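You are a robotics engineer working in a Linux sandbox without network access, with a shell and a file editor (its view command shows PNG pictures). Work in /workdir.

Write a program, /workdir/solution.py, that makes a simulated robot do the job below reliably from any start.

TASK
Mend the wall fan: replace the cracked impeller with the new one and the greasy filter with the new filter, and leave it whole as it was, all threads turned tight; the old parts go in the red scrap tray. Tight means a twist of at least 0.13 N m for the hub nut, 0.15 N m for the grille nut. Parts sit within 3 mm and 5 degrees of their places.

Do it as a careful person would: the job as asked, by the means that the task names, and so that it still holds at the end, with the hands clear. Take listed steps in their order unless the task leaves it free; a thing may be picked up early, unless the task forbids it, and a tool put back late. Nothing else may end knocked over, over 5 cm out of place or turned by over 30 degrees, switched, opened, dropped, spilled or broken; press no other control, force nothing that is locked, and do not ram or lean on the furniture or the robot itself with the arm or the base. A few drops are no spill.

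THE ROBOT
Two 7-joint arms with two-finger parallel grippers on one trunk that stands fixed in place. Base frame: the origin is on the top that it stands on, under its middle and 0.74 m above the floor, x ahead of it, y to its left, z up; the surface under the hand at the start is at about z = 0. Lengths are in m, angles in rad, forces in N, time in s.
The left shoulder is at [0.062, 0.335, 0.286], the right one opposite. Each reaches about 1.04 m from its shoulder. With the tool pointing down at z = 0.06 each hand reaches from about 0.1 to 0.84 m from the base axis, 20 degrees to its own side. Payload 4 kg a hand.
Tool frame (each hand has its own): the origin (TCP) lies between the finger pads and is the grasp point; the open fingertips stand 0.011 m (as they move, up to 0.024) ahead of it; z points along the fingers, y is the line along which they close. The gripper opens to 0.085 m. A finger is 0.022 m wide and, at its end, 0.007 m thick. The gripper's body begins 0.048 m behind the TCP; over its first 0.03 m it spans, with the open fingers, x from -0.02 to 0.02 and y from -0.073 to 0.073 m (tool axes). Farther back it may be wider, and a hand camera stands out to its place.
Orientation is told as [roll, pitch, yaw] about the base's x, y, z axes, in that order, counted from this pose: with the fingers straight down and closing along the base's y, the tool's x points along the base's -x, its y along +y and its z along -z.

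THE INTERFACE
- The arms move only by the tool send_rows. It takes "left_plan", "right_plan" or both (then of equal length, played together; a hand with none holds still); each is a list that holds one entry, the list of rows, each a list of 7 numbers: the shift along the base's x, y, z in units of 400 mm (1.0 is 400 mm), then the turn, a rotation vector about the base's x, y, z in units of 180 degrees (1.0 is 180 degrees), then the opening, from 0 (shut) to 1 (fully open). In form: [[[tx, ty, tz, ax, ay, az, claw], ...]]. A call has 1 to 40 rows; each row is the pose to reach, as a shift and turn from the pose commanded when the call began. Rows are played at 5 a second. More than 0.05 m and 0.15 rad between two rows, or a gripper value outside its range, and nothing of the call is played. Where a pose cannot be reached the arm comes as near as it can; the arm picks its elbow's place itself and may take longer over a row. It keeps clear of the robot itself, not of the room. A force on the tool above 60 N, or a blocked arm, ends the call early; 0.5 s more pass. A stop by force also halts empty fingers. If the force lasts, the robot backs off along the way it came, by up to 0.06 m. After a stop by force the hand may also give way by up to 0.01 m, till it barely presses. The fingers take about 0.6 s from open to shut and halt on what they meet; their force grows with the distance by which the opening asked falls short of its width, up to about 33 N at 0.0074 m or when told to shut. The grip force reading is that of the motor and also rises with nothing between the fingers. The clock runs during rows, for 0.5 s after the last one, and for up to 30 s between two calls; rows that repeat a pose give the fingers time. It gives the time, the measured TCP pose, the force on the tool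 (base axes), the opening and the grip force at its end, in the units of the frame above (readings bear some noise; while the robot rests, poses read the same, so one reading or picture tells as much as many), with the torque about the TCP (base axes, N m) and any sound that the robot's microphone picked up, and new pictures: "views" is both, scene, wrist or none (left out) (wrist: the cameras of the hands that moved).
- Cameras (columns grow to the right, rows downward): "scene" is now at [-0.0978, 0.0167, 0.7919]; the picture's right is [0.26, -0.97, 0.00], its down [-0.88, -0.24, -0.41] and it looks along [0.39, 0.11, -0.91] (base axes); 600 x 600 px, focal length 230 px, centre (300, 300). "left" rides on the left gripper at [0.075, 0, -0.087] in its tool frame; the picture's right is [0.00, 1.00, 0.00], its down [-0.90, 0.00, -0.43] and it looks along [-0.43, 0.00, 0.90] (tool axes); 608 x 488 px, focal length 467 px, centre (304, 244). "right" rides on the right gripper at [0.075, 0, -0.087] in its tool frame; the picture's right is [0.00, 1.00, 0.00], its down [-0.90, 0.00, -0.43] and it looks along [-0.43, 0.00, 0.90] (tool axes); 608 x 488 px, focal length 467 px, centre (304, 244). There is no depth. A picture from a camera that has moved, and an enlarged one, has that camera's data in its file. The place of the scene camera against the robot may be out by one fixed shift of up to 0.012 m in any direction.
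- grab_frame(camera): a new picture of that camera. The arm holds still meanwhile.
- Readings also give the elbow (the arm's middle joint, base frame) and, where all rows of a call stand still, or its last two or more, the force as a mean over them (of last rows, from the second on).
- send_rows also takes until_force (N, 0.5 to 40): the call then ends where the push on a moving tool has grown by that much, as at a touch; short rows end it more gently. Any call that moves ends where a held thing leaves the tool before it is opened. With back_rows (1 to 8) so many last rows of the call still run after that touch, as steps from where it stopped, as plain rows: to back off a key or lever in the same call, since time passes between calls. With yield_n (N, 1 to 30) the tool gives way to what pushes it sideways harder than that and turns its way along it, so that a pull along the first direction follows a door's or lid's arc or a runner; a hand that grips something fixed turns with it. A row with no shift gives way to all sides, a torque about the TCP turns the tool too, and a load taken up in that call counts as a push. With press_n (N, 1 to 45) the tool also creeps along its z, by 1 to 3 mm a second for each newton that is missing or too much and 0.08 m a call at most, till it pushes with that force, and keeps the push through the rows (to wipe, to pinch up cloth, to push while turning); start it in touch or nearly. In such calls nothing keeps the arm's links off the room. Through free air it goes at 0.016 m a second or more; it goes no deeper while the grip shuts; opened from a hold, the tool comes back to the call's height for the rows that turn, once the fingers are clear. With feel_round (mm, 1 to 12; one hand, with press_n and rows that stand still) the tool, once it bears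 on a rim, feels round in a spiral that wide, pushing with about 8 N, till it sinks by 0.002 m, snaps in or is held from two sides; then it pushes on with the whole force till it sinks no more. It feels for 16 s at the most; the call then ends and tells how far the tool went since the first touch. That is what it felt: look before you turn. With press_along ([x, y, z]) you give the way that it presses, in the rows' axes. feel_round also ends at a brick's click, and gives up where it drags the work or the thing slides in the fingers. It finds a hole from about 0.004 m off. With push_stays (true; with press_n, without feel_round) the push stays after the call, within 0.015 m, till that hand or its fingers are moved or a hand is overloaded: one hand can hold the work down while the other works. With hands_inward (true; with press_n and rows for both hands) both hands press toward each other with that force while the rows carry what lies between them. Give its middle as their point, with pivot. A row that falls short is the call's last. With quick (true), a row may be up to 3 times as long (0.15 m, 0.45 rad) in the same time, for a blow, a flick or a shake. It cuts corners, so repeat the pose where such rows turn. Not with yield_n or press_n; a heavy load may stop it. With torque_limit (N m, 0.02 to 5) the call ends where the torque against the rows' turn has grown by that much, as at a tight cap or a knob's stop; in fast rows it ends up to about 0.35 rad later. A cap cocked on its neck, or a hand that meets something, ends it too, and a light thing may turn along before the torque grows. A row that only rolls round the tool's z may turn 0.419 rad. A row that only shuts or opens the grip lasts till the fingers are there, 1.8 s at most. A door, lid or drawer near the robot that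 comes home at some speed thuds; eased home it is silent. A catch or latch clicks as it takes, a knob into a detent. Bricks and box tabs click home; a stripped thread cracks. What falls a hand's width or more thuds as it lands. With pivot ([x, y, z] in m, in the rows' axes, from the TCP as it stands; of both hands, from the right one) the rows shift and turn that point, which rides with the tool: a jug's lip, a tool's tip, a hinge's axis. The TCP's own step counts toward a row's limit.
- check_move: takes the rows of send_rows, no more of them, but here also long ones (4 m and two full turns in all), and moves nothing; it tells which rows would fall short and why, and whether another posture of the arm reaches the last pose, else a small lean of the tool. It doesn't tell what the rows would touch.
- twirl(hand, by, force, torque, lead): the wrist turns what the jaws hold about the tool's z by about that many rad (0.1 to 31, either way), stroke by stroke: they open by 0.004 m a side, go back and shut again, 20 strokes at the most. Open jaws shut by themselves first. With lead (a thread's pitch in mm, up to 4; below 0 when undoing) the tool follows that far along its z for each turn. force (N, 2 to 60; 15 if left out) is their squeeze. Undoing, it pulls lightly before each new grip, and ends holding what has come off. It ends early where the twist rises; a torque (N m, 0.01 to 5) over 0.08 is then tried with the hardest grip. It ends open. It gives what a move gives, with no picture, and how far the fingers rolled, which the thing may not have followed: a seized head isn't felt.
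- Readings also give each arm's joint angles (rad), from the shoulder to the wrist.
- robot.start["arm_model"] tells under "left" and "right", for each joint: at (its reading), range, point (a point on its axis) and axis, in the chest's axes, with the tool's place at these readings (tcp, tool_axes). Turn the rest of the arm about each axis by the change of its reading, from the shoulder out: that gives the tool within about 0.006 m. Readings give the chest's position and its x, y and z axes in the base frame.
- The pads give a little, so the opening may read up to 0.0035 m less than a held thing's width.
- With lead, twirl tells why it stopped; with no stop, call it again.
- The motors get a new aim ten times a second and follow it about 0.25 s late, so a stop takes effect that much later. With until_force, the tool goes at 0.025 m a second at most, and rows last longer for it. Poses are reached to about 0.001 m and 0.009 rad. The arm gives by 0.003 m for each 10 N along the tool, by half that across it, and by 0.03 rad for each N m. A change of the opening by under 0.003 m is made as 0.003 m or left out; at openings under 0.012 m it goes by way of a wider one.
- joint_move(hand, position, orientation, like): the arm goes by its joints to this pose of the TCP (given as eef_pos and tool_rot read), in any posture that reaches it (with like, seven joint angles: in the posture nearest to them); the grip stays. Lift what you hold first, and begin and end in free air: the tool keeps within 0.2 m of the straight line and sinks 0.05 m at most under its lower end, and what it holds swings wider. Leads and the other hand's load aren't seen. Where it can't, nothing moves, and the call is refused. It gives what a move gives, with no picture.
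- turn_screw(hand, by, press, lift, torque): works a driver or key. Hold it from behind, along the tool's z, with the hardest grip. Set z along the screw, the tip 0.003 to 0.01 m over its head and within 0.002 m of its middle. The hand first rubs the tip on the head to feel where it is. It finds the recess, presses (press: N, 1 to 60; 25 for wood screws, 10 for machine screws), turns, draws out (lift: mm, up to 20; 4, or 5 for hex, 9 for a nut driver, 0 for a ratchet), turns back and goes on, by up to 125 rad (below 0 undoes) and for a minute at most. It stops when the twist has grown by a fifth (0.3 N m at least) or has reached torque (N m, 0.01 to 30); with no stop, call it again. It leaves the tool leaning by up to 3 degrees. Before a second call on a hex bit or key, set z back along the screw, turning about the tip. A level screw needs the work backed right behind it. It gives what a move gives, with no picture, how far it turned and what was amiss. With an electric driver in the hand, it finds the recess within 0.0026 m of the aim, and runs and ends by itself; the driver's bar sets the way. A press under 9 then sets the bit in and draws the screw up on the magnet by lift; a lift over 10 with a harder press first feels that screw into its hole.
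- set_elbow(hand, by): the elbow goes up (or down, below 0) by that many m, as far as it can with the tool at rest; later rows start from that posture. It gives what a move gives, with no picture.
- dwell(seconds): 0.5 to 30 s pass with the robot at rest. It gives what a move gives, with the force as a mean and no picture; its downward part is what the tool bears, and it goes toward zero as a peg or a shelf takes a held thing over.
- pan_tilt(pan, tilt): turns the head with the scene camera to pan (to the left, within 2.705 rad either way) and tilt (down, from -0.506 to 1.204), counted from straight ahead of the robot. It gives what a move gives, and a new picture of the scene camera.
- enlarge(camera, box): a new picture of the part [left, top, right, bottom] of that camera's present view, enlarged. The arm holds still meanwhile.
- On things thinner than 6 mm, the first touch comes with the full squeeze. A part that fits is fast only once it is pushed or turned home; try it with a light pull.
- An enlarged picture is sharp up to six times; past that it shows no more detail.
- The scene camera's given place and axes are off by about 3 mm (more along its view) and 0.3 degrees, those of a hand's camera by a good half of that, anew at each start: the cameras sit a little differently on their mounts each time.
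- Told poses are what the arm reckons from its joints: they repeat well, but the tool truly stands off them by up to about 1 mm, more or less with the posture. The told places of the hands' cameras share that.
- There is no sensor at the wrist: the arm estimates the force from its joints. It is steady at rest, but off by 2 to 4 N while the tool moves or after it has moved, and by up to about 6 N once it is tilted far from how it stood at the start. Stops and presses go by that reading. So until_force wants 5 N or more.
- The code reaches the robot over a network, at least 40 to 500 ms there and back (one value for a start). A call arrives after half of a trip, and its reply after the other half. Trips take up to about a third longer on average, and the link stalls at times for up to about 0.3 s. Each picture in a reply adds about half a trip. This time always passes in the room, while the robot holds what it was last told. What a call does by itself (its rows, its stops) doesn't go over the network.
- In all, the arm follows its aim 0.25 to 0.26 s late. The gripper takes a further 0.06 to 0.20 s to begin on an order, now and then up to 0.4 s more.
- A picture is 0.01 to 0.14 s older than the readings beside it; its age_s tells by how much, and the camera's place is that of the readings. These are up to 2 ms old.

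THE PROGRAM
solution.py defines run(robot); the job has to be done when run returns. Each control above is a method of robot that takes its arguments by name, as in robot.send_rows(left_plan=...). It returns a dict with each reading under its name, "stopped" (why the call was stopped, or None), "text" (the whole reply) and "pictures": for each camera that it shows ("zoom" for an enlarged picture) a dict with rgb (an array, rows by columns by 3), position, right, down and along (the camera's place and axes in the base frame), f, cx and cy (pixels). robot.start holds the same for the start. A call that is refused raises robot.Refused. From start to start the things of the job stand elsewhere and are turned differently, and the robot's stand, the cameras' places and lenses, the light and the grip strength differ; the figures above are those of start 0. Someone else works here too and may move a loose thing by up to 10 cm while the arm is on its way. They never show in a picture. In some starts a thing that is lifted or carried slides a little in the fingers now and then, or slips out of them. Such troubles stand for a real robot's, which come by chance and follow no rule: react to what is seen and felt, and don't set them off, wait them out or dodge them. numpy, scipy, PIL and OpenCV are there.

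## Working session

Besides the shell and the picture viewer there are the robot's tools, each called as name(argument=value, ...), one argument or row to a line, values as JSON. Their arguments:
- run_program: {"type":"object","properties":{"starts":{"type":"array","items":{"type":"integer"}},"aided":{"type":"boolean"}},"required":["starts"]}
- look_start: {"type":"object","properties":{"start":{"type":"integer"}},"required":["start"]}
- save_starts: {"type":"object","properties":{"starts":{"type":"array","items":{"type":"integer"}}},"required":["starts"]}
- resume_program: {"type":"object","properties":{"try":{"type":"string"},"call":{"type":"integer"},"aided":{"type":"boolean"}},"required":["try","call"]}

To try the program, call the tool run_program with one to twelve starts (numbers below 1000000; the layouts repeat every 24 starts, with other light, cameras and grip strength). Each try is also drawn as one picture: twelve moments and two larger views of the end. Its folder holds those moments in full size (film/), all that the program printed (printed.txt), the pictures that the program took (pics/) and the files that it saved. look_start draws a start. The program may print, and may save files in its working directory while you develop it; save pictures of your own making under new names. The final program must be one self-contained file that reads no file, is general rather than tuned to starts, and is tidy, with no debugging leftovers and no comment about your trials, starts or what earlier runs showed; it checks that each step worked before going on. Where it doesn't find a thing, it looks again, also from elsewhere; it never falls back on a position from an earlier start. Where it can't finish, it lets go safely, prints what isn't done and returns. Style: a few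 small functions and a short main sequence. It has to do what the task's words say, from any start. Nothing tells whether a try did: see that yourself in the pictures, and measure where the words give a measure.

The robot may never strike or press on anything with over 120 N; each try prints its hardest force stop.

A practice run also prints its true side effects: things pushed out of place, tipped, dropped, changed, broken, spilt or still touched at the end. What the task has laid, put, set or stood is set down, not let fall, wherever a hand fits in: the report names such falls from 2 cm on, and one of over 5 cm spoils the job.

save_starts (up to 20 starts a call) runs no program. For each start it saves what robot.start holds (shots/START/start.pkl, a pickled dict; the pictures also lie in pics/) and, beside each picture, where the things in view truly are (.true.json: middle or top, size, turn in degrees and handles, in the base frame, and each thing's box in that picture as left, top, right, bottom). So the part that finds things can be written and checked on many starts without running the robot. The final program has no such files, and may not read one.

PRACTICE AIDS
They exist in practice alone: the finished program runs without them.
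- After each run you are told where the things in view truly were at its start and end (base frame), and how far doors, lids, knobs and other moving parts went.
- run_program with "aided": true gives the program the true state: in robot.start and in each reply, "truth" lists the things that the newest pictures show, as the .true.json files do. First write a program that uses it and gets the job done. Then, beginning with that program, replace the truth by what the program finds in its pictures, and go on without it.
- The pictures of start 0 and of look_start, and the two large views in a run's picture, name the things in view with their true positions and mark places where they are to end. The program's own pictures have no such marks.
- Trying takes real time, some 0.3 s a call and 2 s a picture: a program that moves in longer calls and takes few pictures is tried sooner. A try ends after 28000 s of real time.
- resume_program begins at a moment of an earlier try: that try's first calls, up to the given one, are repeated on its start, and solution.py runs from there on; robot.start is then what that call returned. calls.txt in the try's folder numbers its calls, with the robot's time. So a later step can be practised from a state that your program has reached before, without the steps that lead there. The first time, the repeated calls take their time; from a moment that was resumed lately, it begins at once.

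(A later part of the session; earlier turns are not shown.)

```bash
cd /workdir && ls && wc -l src/* && cat src/a_head* src/b_parts*
```

```text
dev
keep
pics
runs
shots
solution.py
src
start0
   59 src/a_head.py
  123 src/b_parts.py
  160 src/c_see.py
  137 src/d_arm.py
  147 src/e_bench.py
  108 src/f_plan.py
  190 src/g_handle.py
  264 src/h_steps.py
 1188 total
"""Mend the wall fan: take it apart, scrap the old filter and impeller, fit the new ones, close it again.

The left arm does the work while the right one is held up out of its way. Every part is found by fitting its
outline to the pictures, and every step is checked and, if need be, done again. Lengths are in m, angles in rad.
A pose is [x, y, z, yaw, pitch, roll]: of a thing's foot, or of the point where a hand's pads pinch.
"""
from contextlib import suppress
from dataclasses import dataclass
from itertools import product

import cv2
import numpy as np
from scipy import ndimage, optimize
from scipy.spatial.transform import Rotation

PI = np.pi
UP = np.array([0, 0, 1, 0, 0, 0])
YAW = np.array([0, 0, 0, 1, 0, 0])


class Trouble(Exception):
    """A step did not go as it should."""


def wrap(angle, period=2 * PI):
    return (angle + period / 2) % period - period / 2


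def turned(xy, angle):
    """The points xy turned by the angle about the vertical."""
    x, y = np.moveaxis(np.asarray(xy, float), -1, 0)
    return np.stack([x * np.cos(angle) - y * np.sin(angle), x * np.sin(angle) + y * np.cos(angle)], -1)


def attitude(pose):
    return Rotation.from_euler('ZYX', pose[..., 3:6])


def placed(points, pose):
    """Points that ride with a pose (or with each of many poses), in the base frame."""
    return np.asarray(points, float) @ attitude(pose).as_matrix().swapaxes(-1, -2) + pose[..., None, :3]


def carried(pose, before, after):
    """Where a pose ends up if it is fixed to another that goes from `before` to `after`."""
    turn = attitude(after) * attitude(before).inv()
    angles = (turn * attitude(pose)).as_euler('ZYX')
    yaw = pose[3] + after[3] - before[3]
    return np.r_[after[:3] + turn.apply(pose[:3] - before[:3]), yaw + wrap(angles[0] - yaw), angles[1:]]


def level(xy, z=0.0, yaw=0.0):
    return np.array([xy[0], xy[1], z, yaw, 0, 0])


def apart(a, b):
    """The distance between two places as seen from above."""
    return np.linalg.norm(a[..., :2] - b[..., :2], axis=-1)


# ---------------------------------------------------------------- the things and what they look like

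# Weights of red, green and blue under which a thing stands out from what lies beside it.
LIGHT, PALE, BLUE, RED, OLIVE, WOOD = np.array(
    [[.33, .33, .33], [-.6, 0, 1], [-.4, 0, .4], [.6, -.8, 0], [-1.1, 2, -.9], [-.3, 1, -.7]])
STUDS = 0.074


def edges(corners, colour, top, bottom=None, step=0.005):
    """Samples [x, y, top, bottom, outward normal, colour] along a line that has that colour on its left.

    Where its side faces the camera, an edge is seen at the height `bottom`, else at `top`.
    """
    corners, rows = np.c_[corners, np.broadcast_to(top, len(corners))], []
    for a, b in zip(corners, corners[1:]):
        count = int(np.ceil(apart(a, b) / step))
        for x, y, z in a + (b - a) * (np.arange(count)[:, None] + 0.5) / count:
            rows.append([x, y, z, z if bottom is None else bottom, *turned((b - a)[:2] / apart(a, b), -PI / 2), *colour])
    return np.array(rows)


def box(half_x, half_y, y=0.0):
    return np.array([(1, -1), (1, 1), (-1, 1), (-1, -1), (1, -1)]) * (half_x, half_y) + (0, y)


def ring(radius):
    return turned([radius * 1.005, 0], np.linspace(0, 2 * PI, 33))


def grille_outline(top):
    slots = [(side * (a + b) / 2, (b - a) / 2) for a, b in ((.0195, .0255), (.0325, .0395), (.0465, .0535), (.0605, .066))
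             for side in (-1, 1)]
    sides = [edges(box(0.064, half, y), -LIGHT, top, step=0.008) for y, half in slots]
    ends = [edges([(x, y - x / 40), (x, y + x / 40)], -LIGHT, top, step=0.001) for y, _ in slots for x in (-0.064, 0.064)]
    return np.vstack([edges(box(0.085, 0.085), PALE, top, 0), *sides, *ends])


def filter_outline(colour):
    pads = np.vstack([edges(box(0.055, 0.026, y), colour, 0.006) for y in (-0.029, 0.029)])
    return pads[np.linalg.norm(pads[:, :2], axis=1) > 0.028]


def impeller_outline(colour, with_bore):
    blade = np.array([(.0226, -.0084, .0055), (.0458, -.0155, .0028), (.0508, -.0126, .0037), (.0529, -.0008, .0079),
                      (.0511, .0098, .0115), (.0464, .0127, .0119), (.0231, .0077, .0100)])
    blades = [edges(turned(blade[:, :2], k * 2 * PI / 7), colour, blade[:, 2]) for k in range(7)]
    return np.vstack(blades + [edges(ring(0.0043)[::2], -LIGHT, 0.0245)] * with_bore)


CLOSED_FAN = grille_outline(0.099)
OPEN_FAN = np.vstack([edges(box(0.085, 0.085), PALE, 0.079, 0), edges(box(0.064, 0.064), -LIGHT, 0.079)])


@dataclass(eq=False)
class Thing:
    """Something on the table. Its footprint is a box with these half sizes, widened all round by the radius."""
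    name: str
    half: tuple
    radius: float
    height: float
    outline: np.ndarray = None
    period: float = PI          # turned by this it looks the same; 0 if it is round
    pinch: float = 0.0          # how far over its foot the pads hold it
    width: float = 0.0          # how wide it is there
    seat: tuple = None          # its place in the fan: how far along the line of the studs, and how high
    pitch: float = 0.0          # of its thread
    travel: float = 0.0         # how far it goes down its thread
    ramp: float = 1e-6          # how far behind its front it reaches its height
    fitted: bool = False
    pose: np.ndarray = None

    def own(self, xy):
        return turned(xy[..., :2] - self.pose[:2], -self.pose[3])

    def distance(self, xy):
        return np.linalg.norm(np.maximum(abs(self.own(xy)) - self.half, 0), axis=-1) - self.radius

    def holds(self, xy, margin=0.0):
        return (abs(self.own(xy)) <= np.array(self.half) - margin).all(-1)

    def top_at(self, xy, margin):
        share = np.clip((self.own(xy)[..., 0] + self.half[0] + self.radius + margin) / self.ramp, 0, 1)
        return np.where(self.distance(xy) < margin, self.pose[2] + self.height * share, -np.inf)

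    def footprint(self, z=0.0, margin=0.0):
        """Own points all over its footprint."""
        if self.radius:
            xy = np.vstack([ring(self.radius + margin)[::3], (0, 0)])
        else:
            xy = np.stack(np.meshgrid(*[np.linspace(-h - margin, h + margin, 5) for h in self.half]), -1).reshape(-1, 2)
        return np.c_[xy, np.full(len(xy), z)]

    def hull(self, pose, margin):
        """Points that enclose it when it is at this pose."""
        front = self.footprint(0, margin)
        back = front[front[:, 0] + self.half[0] + self.radius + 2 * margin > self.ramp] + (0, 0, self.height)
        return placed(np.vstack([front, back]), pose)


def make_filter(name, colour, fitted):
    return Thing(name, (0.062, 0.062), 0, 0.021, filter_outline(colour), PI, 0.012, 0.012, (0, 0.072), fitted=fitted)


def make_impeller(name, colour, fitted):
    return Thing(name, (0, 0), 0.053, 0.024, impeller_outline(colour, not fitted), 2 * PI / 7, 0.018, 0.040, (0, 0.028), fitted=fitted)


def make_grille_nut(x):
    outline = np.vstack([edges(ring(0.0132), -0.7 * LIGHT, 0.016, 0.006), edges(ring(0.0037)[::2], -0.7 * LIGHT, 0.016)])
    return Thing('grille nut', (0, 0), 0.0135, 0.016, outline, 0, 0.0065, 0.027, (x, 0.099), 0.001, 0.0061, fitted=True)


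def make_hub_nut():
    outline = edges(ring(0.0128), RED, 0.0145, 0)
    return Thing('hub nut', (0, 0), 0.013, 0.018, outline, 0, 0.0065, 0.026, (0, 0.052), 0.00125, 0.0068, fitted=True)


def make_leaflet():
    corners = [(0.051, 0.21), (-0.0965, 0.21), (-0.0965, -0.21), (0.051, -0.21), (0.051, 0.21)]
    outline = edges(corners, PALE, [0.265, 0, 0, 0.265, 0.265], step=0.008)
    return Thing('leaflet', (0.0965, 0.21), 0, 0.265, outline, 2 * PI, ramp=0.147)
```

```bash
cd /workdir && cat src/c_see* src/d_arm*
```

```text
# ---------------------------------------------------------------- seeing

class View:
    """A picture and its camera; `mount` corrects the camera's told place and axes, in the camera's own axes."""

    def __init__(self, picture, mount=np.zeros(6)):
        image = cv2.GaussianBlur(picture['rgb'].astype(np.float32), (0, 0), 0.7)
        self.image = image / np.percentile(image.mean(2), 75)
        self.clear = np.pad(np.ones(np.array(image.shape[:2]) - 4, np.uint8), 2)
        self.told = np.array(picture['position']), np.array([picture[k] for k in ('right', 'down', 'along')]).T
        self.focal, self.centre = picture['f'], np.array([picture['cx'], picture['cy']]) - 0.5
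        self.remount(mount)

    def remount(self, mount):
        self.eye = self.told[0] + self.told[1] @ mount[:3]
        self.axes = self.told[1] @ Rotation.from_rotvec(mount[3:]).as_matrix()

    def project(self, points):
        seen = (points - self.eye) @ self.axes
        return self.centre + self.focal * seen[..., :2] / np.maximum(seen[..., 2:], 1e-3)

    def sample(self, pixels):
        """The colours at these pixels, and whether each shows the scene."""
        pixels = np.clip(pixels, -9, 9999).astype(np.float32)
        return cv2.remap(self.image, pixels, None, cv2.INTER_LINEAR), cv2.remap(self.clear, pixels, None, cv2.INTER_NEAREST) > 0

    def hide(self, points, hidden=True):
        cv2.fillConvexPoly(self.clear, cv2.convexHull(self.project(points).round().astype(np.int32)), int(not hidden))

    def pixel_size(self, point):
        return np.linalg.norm(point - self.eye) / self.focal

    def slopes(self, corner, count, cell, z, colour):
        """A map of the level z, seen from above, of how this colour falls along x and y; long vectors are sharp edges."""
        grid = np.stack(np.meshgrid(*[c + cell * np.arange(count) for c in corner], [z], indexing='ij'), -1)[:, :, 0]
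        image, clear = self.sample(self.project(grid))
        fall = -np.dstack(np.gradient(cv2.GaussianBlur(image @ np.float32(colour), (0, 0), 1.0)))
        return fall / (np.linalg.norm(fall, axis=2, keepdims=True) + 0.025) * cv2.erode(np.uint8(clear), np.ones((7, 7)))[..., None]


def seen_points(outline, pose, view):
    """The outline's own points, each at the height at which this view shows it."""
    eye = turned(view.eye[:2] - pose[:2], -pose[3])
    facing = ((eye - outline[:, :2]) * outline[:, 4:6]).sum(1) > 0
    return np.c_[outline[:, :2], np.where(facing, outline[:, 3], outline[:, 2])]


def sharpened(weights, steps):
    """Large weights bring out the grain; where a step in colour is of the right kind, lean them toward that step."""
    lean = 0.13 * (weights ** 2).sum(1) * np.clip((steps * weights).sum(1) / 0.03, 0, 1)
    return weights + steps * (lean / (np.linalg.norm(steps, axis=1) + 0.1))[:, None]


def match(view, outline, pose, span):
    """Look across each edge sample for the picture's edge: own points, pixels found, normals, strength, in view."""
    own = seen_points(outline, pose, view)
    pixels = view.project(placed(own, pose))
    along = view.project(placed(own + 0.001 * np.c_[turned(outline[:, 4:6], PI / 2), np.zeros(len(own))], pose)) - pixels
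    normals = turned(along, PI / 2) / np.maximum(np.linalg.norm(along, axis=1, keepdims=True), 1e-9)
    offsets = np.arange(-np.ceil(span) - 1.5, np.ceil(span) + 1.6, 0.5)
    lines = [view.sample((pixels + side * turned(normals, PI / 2))[:, None] + offsets[:, None] * normals[:, None]) for side in (-1, 0, 1)]
    colours, clear = np.mean([colours for colours, _ in lines], axis=0), lines[1][1]
    colours /= 0.15 + 0.85 * colours.mean(2).max(1)[:, None, None]
    profile = np.einsum('nkc,nc->nk', colours, sharpened(outline[:, 6:9], colours[:, offsets < 0].mean(1) - colours[:, offsets > 0].mean(1)))
    fall, rows = profile[:, :-4] - profile[:, 4:], np.arange(len(own))
    best = fall[:, 1:-1].argmax(1) + 1
    before, peak, after = fall[rows, best - 1], fall[rows, best], fall[rows, best + 1]
    shift = offsets[best + 2] + 0.25 * (before - after) / np.minimum(before - 2 * peak + after, -1e-9)
    found = clear.all(1) & (peak > 0.035) & (peak >= before) & (peak >= after)
    return own, pixels + shift[:, None] * normals, normals, found * np.minimum(peak / 0.09, 1), clear.all(1)


def misses(view, matched, pose):
    """By how many pixels the outline at this pose misses each edge that was found."""
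    own, pixels, normals, strength, _ = matched
    return ((view.project(placed(own, pose)) - pixels) * normals).sum(1)[strength > 0]


def fit(view, outline, pose, play, slack=0.003):
    """Refine a pose, each number within about its play; give it with the share of the outline that agrees."""
    start, pose, play = np.array(pose, float), np.array(pose, float), np.array(play)
    for span in np.maximum(slack / view.pixel_size(pose[:3]) * np.array([1, 0.5, 0.25]), 2):
        matched = match(view, outline, pose, span)
        if matched[3].sum() < 10:
            return pose, 0.0

        def errors(x):
            miss = misses(view, matched, start + x * play)
            return np.r_[np.sign(miss) * np.sqrt(np.log1p((3 * miss / span) ** 2)) * span / 3, x]
        pose = start + play * optimize.least_squares(errors, (pose - start) / np.maximum(play, 1e-9), max_nfev=15).x
    matched = match(view, outline, pose, 3)
    close = abs(misses(view, matched, pose)) < max(1.2, 0.0006 / view.pixel_size(pose[:3]))
    return pose, matched[3][matched[3] > 0][close].sum() / max(matched[4].sum(), 0.35 * len(outline))


def search(view, outline, near, radius, period):
    """The poses within the radius of `near` at which the outline covers the picture's edges, the best first."""
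    extent = np.linalg.norm(outline[:, :2], axis=1).max()
    cell = max(view.pixel_size(near[:3]), 0.001, extent / 45, radius / 300)
    yaws = near[3] + wrap(np.arange(0, period, 2.2 * cell / extent), period) if period else near[3:4]
    pad = int(1.3 * extent / cell) + 2
    size = 2 * (int(radius / cell) + pad) + 1
    corner = near[:2] - cell * (size // 2)
    kinds, layers = np.c_[outline[:, 6:9], np.round(outline[:, 2] / 0.06)], []
    for kind in np.unique(kinds, axis=0):
        layer = outline[(kinds == kind).all(1)]
        height = near[2] + np.median(layer[:, 2])
        layers.append((layer, height, view.slopes(corner, size, cell, height, kind[:3]).astype(np.float32)))
    best = np.full((size - 2 * pad,) * 2, -np.inf)
    best_yaw = np.zeros_like(best)
    for yaw in yaws:
        pose, score = level(near, near[2], yaw), 0
        for layer, height, slopes in layers:
            rays = placed(seen_points(layer, pose, view), pose) - view.eye
            cells = np.round(((view.eye + rays * (height - view.eye[2]) / rays[:, 2:])[:, :2] - near[:2]) / cell).astype(int) + pad
            use = ((cells >= 0) & (cells <= 2 * pad)).all(1)
            stencil = np.zeros((2 * pad + 1, 2 * pad + 1, 2), np.float32)
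            np.add.at(stencil, tuple(cells[use].T), turned(layer[use, 4:6], yaw))
            score = score + cv2.matchTemplate(slopes, stencil, cv2.TM_CCORR)
        best_yaw[score > best] = yaw
        best = np.maximum(best, score)
    peaks = np.argwhere((best == ndimage.maximum_filter(best, int(0.03 / cell) | 1)) & (best > 0.05 * len(outline)))
    peaks = peaks[np.argsort(-best[tuple(peaks.T)])]
    return [level(corner + cell * (peak + pad), near[2], best_yaw[tuple(peak)]) for peak in peaks]


def find_mount(views, outline, poses):
    """The correction of a hand camera under which all its views put one thing at one place; also that place."""
    matches = [match(view, outline, pose, 3) for view, pose in zip(views, poses)]
    start, play = level(poses[0], 0, poses[0][3]), np.array([.01, .01, 0, .05, 0, 0, .0025, .0025, .004, .004, .004, .004])

    def errors(x):
        for view in views:
            view.remount((x * play)[6:])
        return np.concatenate([x] + [3 * misses(view, matched, start + (x * play)[:6]) / np.sqrt(matched[3].sum())
                                     for view, matched in zip(views, matches)])
    best = optimize.least_squares(errors, np.zeros(12), loss='soft_l1', f_scale=0.5).x * play
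    return best[6:], start + best[:6]


def find_table(view, inside):
    """The table top: the rectangle round these points along whose sides the wood ends most clearly."""
    cell, count = 0.005, 440
    corner = inside.mean(0) - cell * count / 2
    slopes = view.slopes(corner, count, cell, 0.0, WOOD).reshape(-1, 2)
    cells = (cell * (np.indices((count, count)).reshape(2, -1).T - count / 2))[np.linalg.norm(slopes, axis=1) > 0.3]
    slopes = slopes[np.linalg.norm(slopes, axis=1) > 0.3]
    found = []
    for yaw in np.arange(0, PI / 2, 0.01):
        sides = []
        for normal in turned([1, 0], yaw + np.arange(4) * PI / 2):
            line = np.bincount(np.clip(cells @ normal / cell, 0, count).astype(int), slopes @ normal, count + 1)
            line[:int(((inside - inside.mean(0)) @ normal).max() / cell)] = 0
            sides.append((line.max(), line.argmax() * cell))
        found.append((sum(score for score, _ in sides), yaw, np.array([reach for _, reach in sides])))
    _, yaw, reach = max(found, key=lambda one: one[0])
    middle = inside.mean(0) + turned((reach[:2] - reach[2:]) / 2, yaw)
    return Thing('table', tuple((reach[:2] + reach[2:]) / 2), 0, 0, pose=level(middle, 0, yaw))


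# ---------------------------------------------------------------- the arms

TCP, WRIST = [(0, 0, 0.02)], [(0, 0, 0.3295)]   # over the pinch
UPPER_ARM = 1.34                                # in lengths of the forearm
FOLDED, STRETCHED = 0.253, 0.725                # limits for the distance from shoulder to wrist
TURN_LOW, TURN_HIGH = -5.4, -0.9                # how far the hand's yaw, counted from the arm's heading, goes with ease


def mirrored(rows):
    return np.array([(sx * x, sy * y, z) for x, y, z in rows for sx in (-1, 1) for sy in (-1, 1)])


def hand_shape(opening):
    """Own points on the outside of a hand: fingers, body and camera."""
    y = opening / 2
    gripper = [(.011, y + .008, -.0045), (.015, y + .02, .03), (.02, .073, .068), (.02, .035, .068), (.04, .04, .11), (.05, .05, .2)]
    return np.vstack([mirrored(gripper), mirrored([(.022, .025, .085)]) - (0.08, 0, 0)])


def finger_shapes(opening):
    """Sets of own points whose hulls cover the fingers as the hand's camera sees them."""
    y = opening / 2
    pad = [(x, y + dy, z) for x in (-.013, .013) for dy in (-.002, .010) for z in (-.006, .045)]
    link = [(x, dy, z) for x in (-.017, .017) for dy, z in ((y + .004, .018), (y + .02, .022), (y - .002, .06), (.075, .055), (.075, .07))]
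    return [np.array(shape) * (1, side, 1) for shape in (pad, link) for side in (-1, 1)]


class Arm:
    def __init__(self, robot, side):
        self.robot, self.side = robot, side
        self.shoulder = np.array(robot.start['arm_model'][side]['point'][1]) + robot.start['chest position']
        self.read(robot.start)
        self.opening = self.width

    def read(self, reply):
        roll, pitch, yaw = reply[self.side + '_tool_rot']
        pose = np.r_[reply[self.side + '_eef_pos'], yaw, pitch, roll]
        pose[:3] = placed(np.negative(TCP), pose)[0]
        self.joints = reply[self.side + '_joint angles']
        about = self.heading(pose) - PI + self.joints[6] * (1 if self.side == 'right' else -1)
        pose[3] = about + wrap(yaw - about)
        self.pose, self.width, self.elbow = pose, reply[self.side + '_width'], np.array(reply[self.side + '_elbow'])
        return reply['stopped']

    def heading(self, pose):
        return np.arctan2(pose[..., 1] - self.shoulder[1], pose[..., 0] - self.shoulder[0])

    def polar(self, pose):
        """A hand's pose as [radius, heading, z, yaw from the heading, pitch, roll] about the shoulder."""
        return np.r_[apart(pose, self.shoulder), self.heading(pose), pose[2], pose[3] - self.heading(pose), pose[4:]]

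    def cartesian(self, polar):
        pose = np.array(polar, float)
        pose[..., 3] += pose[..., 1]
        pose[..., :2] = self.shoulder[:2] + turned(pose[..., :2] * (1, 0), pose[..., 1])
        return pose

    def wrist(self, poses):
        """The wrist's place from the shoulder at each of these poses."""
        return placed(WRIST, poses)[..., 0, :] - self.shoulder

    def reaches(self, poses):
        span = np.linalg.norm(self.wrist(poses), axis=-1)
        off_body = apart(placed([(0, 0, 0.1), (-0.08, 0, 0.085)], poses), self.shoulder) > (0.14, 0.1)
        off_pole = (poses[..., 1] > 0.03) | (self.heading(poses) > -1.8)
        return (span > FOLDED - 1e-6) & (span < STRETCHED) & off_body.all(-1) & off_pole

    def play(self, poses, openings=None, **stops):
        """Go through these poses; tell whether one of the stops asked for ended the move."""
        openings = np.broadcast_to(self.opening if openings is None else openings, len(poses))
        for k in range(0, len(poses), 40):
            rows = [[*(placed(TCP, pose) - placed(TCP, self.pose))[0] / 0.4,
                     *(attitude(pose) * attitude(self.pose).inv()).as_rotvec() / PI, min(opening / 0.085, 1)]
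                    for pose, opening in zip(poses[k:k + 40], openings[k:k + 40])]
            stopped = self.read(self.robot.send_rows(**{self.side + '_plan': [np.array(rows).tolist()]}, **stops))
            self.opening, last = openings[k:k + 40][-1], poses[k:k + 40][-1]
            if stopped and (not stops or 'left the tool' in stopped):
                raise Trouble(stopped)
            if stopped:
                return True
            if np.linalg.norm(self.pose[:3] - last[:3]) > 0.012 or abs(wrap(self.pose[3:] - last[3:])).max() > 0.1:
                raise Trouble('the arm fell short of a pose')
        return False

    def follow(self, corners, step=0.04, opening=None, **stops):
        """Go along straight lines through these poses, by no more than `step` a row."""
        corners = np.vstack([self.pose, corners])
        moves = np.diff(corners, axis=0)
        rows = np.maximum(np.linalg.norm(moves[:, :3], axis=1) / step, np.linalg.norm(moves[:, 3:], axis=1) / 0.13)
        rows = np.r_[0, np.cumsum(rows + 1e-6)]
        at = np.linspace(0, rows[-1], int(np.ceil(rows[-1])) + 1)[1:]
        return self.play(np.array([np.interp(at, rows, column) for column in corners.T]).T, opening, **stops)

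    def straighten(self):
        """Bring the elbow back into the arm's upright plane, from which it strays as the hand turns or swings.

        The steps are so small that the hand hardly leaves its place.
        """
        pose, joints = self.pose, np.array(self.joints)
        if abs(joints[2]) < 0.35:
            return
        (x, y, z), bend = self.wrist(pose), joints[3]
        heading, tilt = np.arctan2(y, x), np.arctan2(np.hypot(x, y), z) - np.arctan2(np.sin(bend), UPPER_ARM + np.cos(bend))
        upright = np.array([-heading, tilt, 0, bend, 0, PI - tilt - bend, heading - PI - pose[3]])
        with suppress(self.robot.Refused):
            for like in np.linspace(joints, upright, int(abs(joints[2]) * np.sqrt(2 + 14 * abs(joints[1]))) + 2)[1:]:
                self.read(self.robot.joint_move(hand=self.side, position=placed(TCP, pose)[0].tolist(),
                                                orientation=wrap(pose[:2:-1]).tolist(), like=like.tolist()))

    def grip(self, opening):
        self.play([self.pose], opening)

    def lower(self, goal, beyond=0.0):
        """Go straight down to the goal and so far beyond it, until something is met; give the height over the goal."""
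        self.follow([goal + UP * (self.pose[2] - goal[2])])
        heights = np.arange(self.pose[2] - goal[2], 0.008 if beyond else 0, -0.005)[1:]
        heights = np.r_[heights, np.arange(min(0.008, self.pose[2] - goal[2]), -beyond, -0.002) if beyond else [], -beyond]
        self.play([goal + UP * height for height in heights], until_force=7)
        return self.pose[2] - goal[2]

    def twirl(self, **how):
        """Turn what is between the fingers; give why it ended, and how far the fingers rolled."""
        reply = self.robot.twirl(hand=self.side, **how)
        stopped = self.read(reply) or ''
        self.opening = 0.0 if 'still held' in stopped else self.width
        return stopped, abs(reply['fingers rolled'])

    def raise_high(self):
        """Lift the hand over everything, keeping the arm in the upright plane in which it stands."""
        heading, start = self.heading(self.pose), self.pose
        corners = []
        for radius, z, tip in ((min(apart(start, self.shoulder), 0.5), 0.42, 0), (0.46, 0.6, 0.5), (0.5, 0.78, 1.15)):
            angles = (Rotation.from_rotvec([*turned([0, -tip], heading), 0]) * attitude(start)).as_euler('ZYX')
            corners.append(np.r_[self.cartesian([radius, heading, z, 0, 0, 0])[:3], start[3] + wrap(angles[0] - start[3]), angles[1:]])
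        self.follow(corners)
```

```bash
cd /workdir && cat src/e_bench* src/f_plan*
```

```text
# ---------------------------------------------------------------- what is where

FLAT = np.array([0.01, 0.01, 0.001, 0.1, 0, 0])         # play in the pose of a thing that lies level
LOOSE = np.array([0.01, 0.01, 0.004, 0.1, 0.05, 0.05])  # and of one that may not
GOOD, FAIR = 0.7, 0.45  # share of an outline that must agree with a picture: to find a thing, and where it is expected


class Bench:
    """The robot, and what it knows of the table and the things on it."""

    def __init__(self, robot):
        self.robot, self.arm, self.other_arm = robot, Arm(robot, 'left'), Arm(robot, 'right')
        self.fan = Thing('fan', (0.085, 0.085), 0, 0.115, CLOSED_FAN, PI, 0.105, 0.018)
        self.grille = Thing('grille', (0.085, 0.085), 0, 0.036, grille_outline(0.02), PI, 0.026, 0.018, (0, 0.079), fitted=True)
        self.nuts, self.hub_nut = [make_grille_nut(-STUDS), make_grille_nut(STUDS)], make_hub_nut()
        self.old_filter = make_filter('greasy filter', -BLUE, True)
        self.new_filter = make_filter('new filter', 0.4 * LIGHT, False)
        self.old_impeller = make_impeller('cracked impeller', OLIVE, True)
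        self.new_impeller = make_impeller('new impeller', BLUE, False)
        self.tray = Thing('scrap tray', (0.14, 0.08), 0, 0.025, edges(box(0.14, 0.08), 0.5 * RED, 0.025, 0.012))
        self.leaflet = make_leaflet()
        self.things = [self.fan, self.grille, *self.nuts, self.hub_nut, self.old_filter, self.new_filter,
                       self.old_impeller, self.new_impeller, self.tray, self.leaflet]
        self.fixtures = [Thing('arm', (0, 0), 0.055, 9, pose=level(arm.shoulder)) for arm in (self.arm, self.other_arm)]
        self.fixtures += [Thing('pole', (0.11, 0), 0.036, 9, pose=level((-0.085, 0))),
                          Thing('foot of the pole', (0, 0), 0.053, 0.1, pose=level((0, 0)))]
        self.table = self.bare = self.home = self.held = self.hold = None
        self.mount, self.troubled = np.zeros(6), False

    def seat_of(self, part):
        return level(self.fan.pose[:2] + turned([part.seat[0], 0], self.fan.pose[3]), part.seat[1], self.fan.pose[3])

    def set_pose(self, thing, pose):
        thing.pose = pose
        if thing is self.fan:
            for part in self.things:
                if part.fitted:
                    part.pose = self.seat_of(part)

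    def set_fitted(self, part, fitted):
        part.fitted = fitted
        self.fan.outline, self.fan.period = (CLOSED_FAN, PI) if self.grille.fitted else (OPEN_FAN, PI / 2)

    def in_hand(self):
        """Where the held part is now."""
        return carried(self.hold[0], self.hold[1], self.arm.pose)

    def obstacles(self, *skip):
        return [thing for thing in self.things + self.fixtures
                if thing.pose is not None and not thing.fitted and thing is not self.held and thing not in skip]

    def support(self, pose):
        """What lies under a part at this pose, other than the table."""
        return [thing for thing in (self.fan, self.tray) if thing.pose is not None and thing.holds(pose)]

    def rise_needed(self, poses, points, margin, *skip):
        """How far each pose must rise for the points that ride with it to clear all things by the margin."""
        points = placed(points, poses)
        top = np.max([thing.top_at(points, margin) for thing in self.obstacles(*skip)], axis=0)
        return (top + margin - points[..., 2]).max(-1)

    def look(self):
        """A view from the working hand, without its fingers."""
        view = View(self.robot.grab_frame(camera=self.arm.side)['pictures'][self.arm.side], self.mount)
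        for shape in finger_shapes(self.arm.width):
            view.hide(placed(shape, self.arm.pose))
        return view

    def overview(self, picture):
        """A view from the head, without the robot itself."""
        view, cube = View(picture), mirrored([(1, 1, -1), (1, 1, 1)])
        for arm in (self.arm, self.other_arm):
            view.hide(np.vstack([arm.shoulder * (1, 1, 0.15) + 0.042 * cube, arm.shoulder + 0.05 * cube]))
            view.hide(np.vstack([arm.shoulder + 0.045 * cube, arm.elbow + 0.045 * cube]))
        return view

    def could_lie(self, thing, pose):
        """Whether there is something to bear the thing at this pose, and no other thing is there."""
        if pose[2] > 0.02:
            return self.fan.holds(pose) and not any(
                nut is not thing and nut.fitted and apart(nut.pose, pose) < 0.02 for nut in self.nuts)
        if thing is self.fan and thing.pose is not None and apart(pose, thing.pose) < 0.03:
            return True
        core, on_table = placed(0.75 * thing.footprint(), pose), self.table is None or self.table.holds(pose)
        others = [other for other in self.obstacles(thing, self.tray) if not (other.seat and thing is self.tray)]
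        return on_table and all(other.distance(core).min() > 0 for other in others)

    def spot(self, view, thing, near, radius, play=FLAT):
        """The thing's pose in this view, if it lies within the radius of that one."""
        guesses = [pose for pose in search(view, thing.outline, near, radius, thing.period) if self.could_lie(thing, pose)]
        fits = [fit(view, thing.outline, pose, play * (1, 1, 1, *[thing.period > 0] * 3), thing.height / 25 + 0.003)
                for pose in guesses[:12 if radius > 0.3 else 4 if radius > 0.03 else 1]]
        pose, share = max(fits, key=lambda one: one[1], default=(None, 0))
        expected = pose is not None and thing.pose is not None and np.linalg.norm(pose[:3] - thing.pose[:3]) < 0.01
        return pose if share > (FAIR if expected else GOOD) else None

    def see(self, view, thing, near, radius):
        """Note where the thing lies if this view shows it, be it on the table or on the fan."""
        if thing.fitted:
            self.see(view, self.fan, level(near, 0, self.fan.pose[3]), radius + abs(thing.seat[0]))
            tries = [(thing.pose, 0.006)]
        else:
            tries = [(level(near, 0.004 * (self.tray in self.support(near) and thing is not self.tray), near[3]), radius)]
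            if thing.seat and self.fan.pose is not None and apart(self.fan.pose, near) < radius + 0.1:
                tops = (0.099,) if self.grille.fitted else (0.079, 0.052, thing.seat[1])
                tries += [(level(self.fan.pose, z, near[3]), 0.085) for z in tops]
        for guess, within in tries:
            pose = self.spot(view, thing, guess, within, FLAT if thing.fitted else FLAT + UP * 0.002)
            if pose is not None:
                self.set_pose(thing, pose)
                return True
        return False

    def note_table(self, view):
        """Find the table's edges and its bare wood. Beyond the edges ahead of the robot there may be a wall."""
        things = [thing for thing in self.things if thing.pose is not None and not thing.fitted]
        self.table = find_table(view, np.vstack([placed(thing.footprint(margin=-0.015), thing.pose)[:, :2] for thing in things]))
        for k in range(4):
            yaw = self.table.pose[3] + k * PI / 2
            if np.cos(yaw) > 0.3:
                middle = self.table.pose[:2] + turned([self.table.half[k % 2] + 1, 0], yaw)
                self.fixtures.append(Thing('wall', (1, 3), 0, 9, pose=level(middle, 0, yaw)))
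        red, green, blue = np.moveaxis(cv2.GaussianBlur(view.image, (0, 0), 1.5), -1, 0)
        tone = np.dstack([(green - blue) / np.maximum(red - blue, 0.01), red - blue]).astype(np.float32)
        pixels = view.project(placed(self.table.footprint(margin=-0.1), self.table.pose)).astype(np.float32)
        hue, depth = np.median(cv2.remap(tone, pixels[None], None, cv2.INTER_NEAREST)[0], axis=0)
        view.clear[:] = (abs(tone[..., 0] - hue) < 0.13) & (tone[..., 1] > 0.35 * depth)
        for thing in things:
            view.hide(thing.hull(thing.pose, 0.02), False)
        self.bare = view

    def shift_overview(self, shift):
        """Correct what only the head has seen by what its camera's place is out."""
        walls = [fixture for fixture in self.fixtures if fixture.name == 'wall']
        for thing in (self.leaflet, self.tray, self.new_filter, self.new_impeller, self.table, *walls):
            if thing.pose is not None:
                thing.pose = thing.pose + shift
        self.bare.eye = self.bare.eye + shift[:3]

    def room_at(self, part, poses):
        """How far the part would be from other things at each pose; below 0 where the table has no bare place for it."""
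        points = placed(part.footprint(), poses)
        room = np.min([thing.distance(points).min(-1) for thing in self.obstacles(part)], axis=0)
        bare = self.bare.sample(self.bare.project(points * (1, 1, 0)))[1] | ~self.table.holds(points, 0.03)
        return np.where(bare.all(-1), room, -1)


# ---------------------------------------------------------------- planning

LEANS = [0] + [sign * lean for lean in np.arange(0.08, 0.6, 0.08) for sign in (-1, 1)]
BULGES = [(out, 0) for out in (0, -.05, .05, -.1, .1, -.17, .17, -.25, .25, -.4)] + [(0, .3), (0, -.3), (0, .6), (-.1, .5)]
PACES = [(0, 1), (0, 0.3), (0.35, 0.65), (0.7, 1)]   # the part of a way on which the hand turns
HOVER = 0.09


def table_grid(bench, step, yaws):
    """Level poses all over that part of the table which the arm reaches well."""
    xy = bench.arm.shoulder[:2] + step * (np.indices((int(1.4 / step),) * 2).reshape(2, -1).T - int(0.7 / step))
    xy = xy[bench.table.holds(xy, 0.085) & (abs(apart(xy, bench.arm.shoulder) - 0.465) < 0.205) & (xy[:, 0] > 0.08)]
    return np.vstack([np.c_[xy, np.tile([0, yaw, 0, 0], (len(xy), 1))] for yaw in yaws])


def free_spots(bench, part, near):
    """Places to set a part down, the best first: close to `near`, with room round them, away from the table's edge."""
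    poses = table_grid(bench, 0.02, [0] if part.radius else bench.table.pose[3] + np.arange(4) * PI / 2)
    room = bench.room_at(part, poses)
    elbow_room = np.min([thing.distance(poses) for thing in bench.obstacles(part) if thing.height > 0.09], axis=0)
    cost = apart(poses, near) + 3 * np.maximum(0.06 - room, 0) + 3 * np.maximum(0.13 - elbow_room, 0)
    cost += 2 * np.maximum(apart(poses, bench.arm.shoulder) - 0.58, 0) + 0.15 * ~bench.table.holds(poses, 0.12)
    if part.pitch and bench.grille.fitted:
        cost += sum(apart(poses, spot) < 0.17 for spot in free_spots(bench, bench.grille, near)[:1])
    return list(poses[room > 0.02][np.argsort(cost[room > 0.02])][:200])


def work_places(bench):
    """Poses for the fan at which the hand can turn all the way round on each of its threads, the nearest first."""
    fan, circle = bench.fan, np.vstack([placed(hand_shape(0.04), YAW * yaw) for yaw in np.arange(8) * PI / 4])
    poses = np.vstack([fan.pose * (1, 1, 0, 1, 0, 0), table_grid(bench, 0.015, fan.pose[3] + np.arange(-6, 7) * PI / 12)])
    sites = placed([(0, 0, 0.058), (-STUDS, 0, 0.105), (STUDS, 0, 0.105)], poses)
    fine = (apart(sites, bench.arm.shoulder) > (0.26, 0.245, 0.245)).all(1) & (apart(sites, np.zeros(2)) > 0.19).all(1)
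    poses, sites = poses[fine], sites[fine]
    room, shift = bench.room_at(fan, poses), apart(poses, fan.pose) + 0.05 * abs(poses[:, 3] - fan.pose[3])
    for k in np.argsort(shift + 2 * np.maximum(0.035 - room, 0) * (shift > 0)):
        hands = np.c_[sites[k], np.zeros((3, 3))]
        if (room[k] > 0.015 or shift[k] == 0) and (bench.rise_needed(hands, circle, 0.015, fan) < 0).all():
            yield poses[k]


def hand_for(bench, part, pose, lean, across):
    """The best hand pose that holds the part at this pose, and its cost. `across` is the hand's yaw on a handle."""
    arm, heading = bench.arm, bench.arm.heading(pose)
    turns = np.linspace(TURN_LOW, TURN_HIGH, 15) if part.radius else np.array([(pose[3] + across - heading) % (2 * PI) - 2 * PI])
    hands = np.array([[*pose[:2], pose[2] + part.pinch + 0.01 * abs(lean), heading + turn, lean, 0] for turn in turns])
    shape, skip = hand_shape(part.width + 0.02), (part, *bench.support(pose))
    fine = (turns > TURN_LOW - 0.55) & (turns < TURN_HIGH + 0.55) & arm.reaches(hands) & arm.reaches(hands + UP * HOVER)
    fine &= bench.rise_needed(hands, shape, 0.006, *skip) < 0
    cost = 0.1 * abs(turns + PI) + 0.1 * abs(turns - arm.polar(arm.pose)[3]) + 3 * abs(lean) + np.where(fine, 0, np.inf)
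    cost += abs(turns - np.clip(turns, TURN_LOW, TURN_HIGH))
    cost += sum(0.4 * (bench.rise_needed(hands, shape, margin, *skip) > 0) for margin in (0.015, 0.03))
    return hands[cost.argmin()], cost.min()


def best_target(bench, part, targets, lean, across):
    """Of the targets, in their order of merit, the one that suits this grip best: its cost, itself and the hand's pose."""
    best = np.inf, None, None
    for k, target in enumerate(targets):
        if 0.01 * k < best[0]:
            hand, cost = hand_for(bench, part, target, lean, across)
            best = min(best, (cost + 0.01 * k, target, hand), key=lambda one: one[0])
    return best


def plan_grip(bench, part, targets, leans=LEANS):
    """A hand pose in which to take the part so that it can be set down level at one of the targets, or None.

    A handle may be taken askew if its part lies on the table, where it can turn as the fingers shut.
    """
    skews = [0] if part.radius or bench.support(part.pose) else [0, -0.25, 0.25, -0.5, 0.5]
    grips, plans = [], []
    for lean, across, skew in product(leans, [0] if part.radius else [0, PI], skews):
        hand, cost = hand_for(bench, part, part.pose, lean, across + skew)
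        grips.append((cost + 4 * abs(skew), hand, lean, across))
    for cost, hand, lean, across in sorted(grips, key=lambda grip: grip[0]):
        if cost < min([total for total, _ in plans], default=np.inf):
            plans.append((cost + best_target(bench, part, targets, lean, across)[0], hand))
    total, hand = min(plans, key=lambda plan: plan[0], default=(np.inf, None))
    return hand if total < np.inf else None


def route(bench, goal, points):
    """A way to a hand pose, round the shoulder, as short and as low as the things on the table allow."""
    arm, share = bench.arm, np.linspace(0, 1, 61)
    start, end = arm.polar(arm.pose), arm.polar(goal)
    for margin in (0.025, 0.012, 0.002):
        ways = []
        for bulge, pace in product(BULGES, PACES):
            way = start + (end - start) * share[:, None]
            way[:, :2] += np.outer(np.minimum(1, 4 * np.minimum(share, 1 - share)), bulge)
            way[:, 0] = np.maximum(way[:, 0], min(start[0], end[0], 0.185))
            way[:, 3] = np.interp(share, pace, (start[3], end[3]))
            way = arm.cartesian(way)
            way[:, 2] = np.minimum(start[2], end[2])
            wrist = arm.wrist(way)
            folded = np.sqrt(np.maximum(FOLDED ** 2 - (wrist[:, :2] ** 2).sum(1), 0)) - wrist[:, 2]
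            z = way[:, 2] + np.max([bench.rise_needed(way, points, margin), folded, 0 * share], axis=0)
            z = np.where(apart(way[:, None], way[None]) < 0.03, z, 0).max(1)
            way[:, 2] = np.minimum(np.maximum.accumulate(z), np.maximum.accumulate(z[::-1])[::-1])
            way[:, 2] = np.maximum(way[:, 2], np.interp(share, [0, 0.15, 0.85, 1], [start[2], 0, 0, end[2]]))
            if way[:, 2].max() < max(0.36, start[2] + 0.001) and arm.reaches(way[1:-1]).all():
                ways.append((np.linalg.norm(np.diff(way[:, :3], axis=0), axis=1).sum() + way[:, 2].max() + 0.01 * (pace != (0, 1)) + 0.3 * np.abs(bulge).sum(), way))
        if ways:
            return min(ways, key=lambda one: one[0])[1]
    raise Trouble('there is no clear way for the hand')
```

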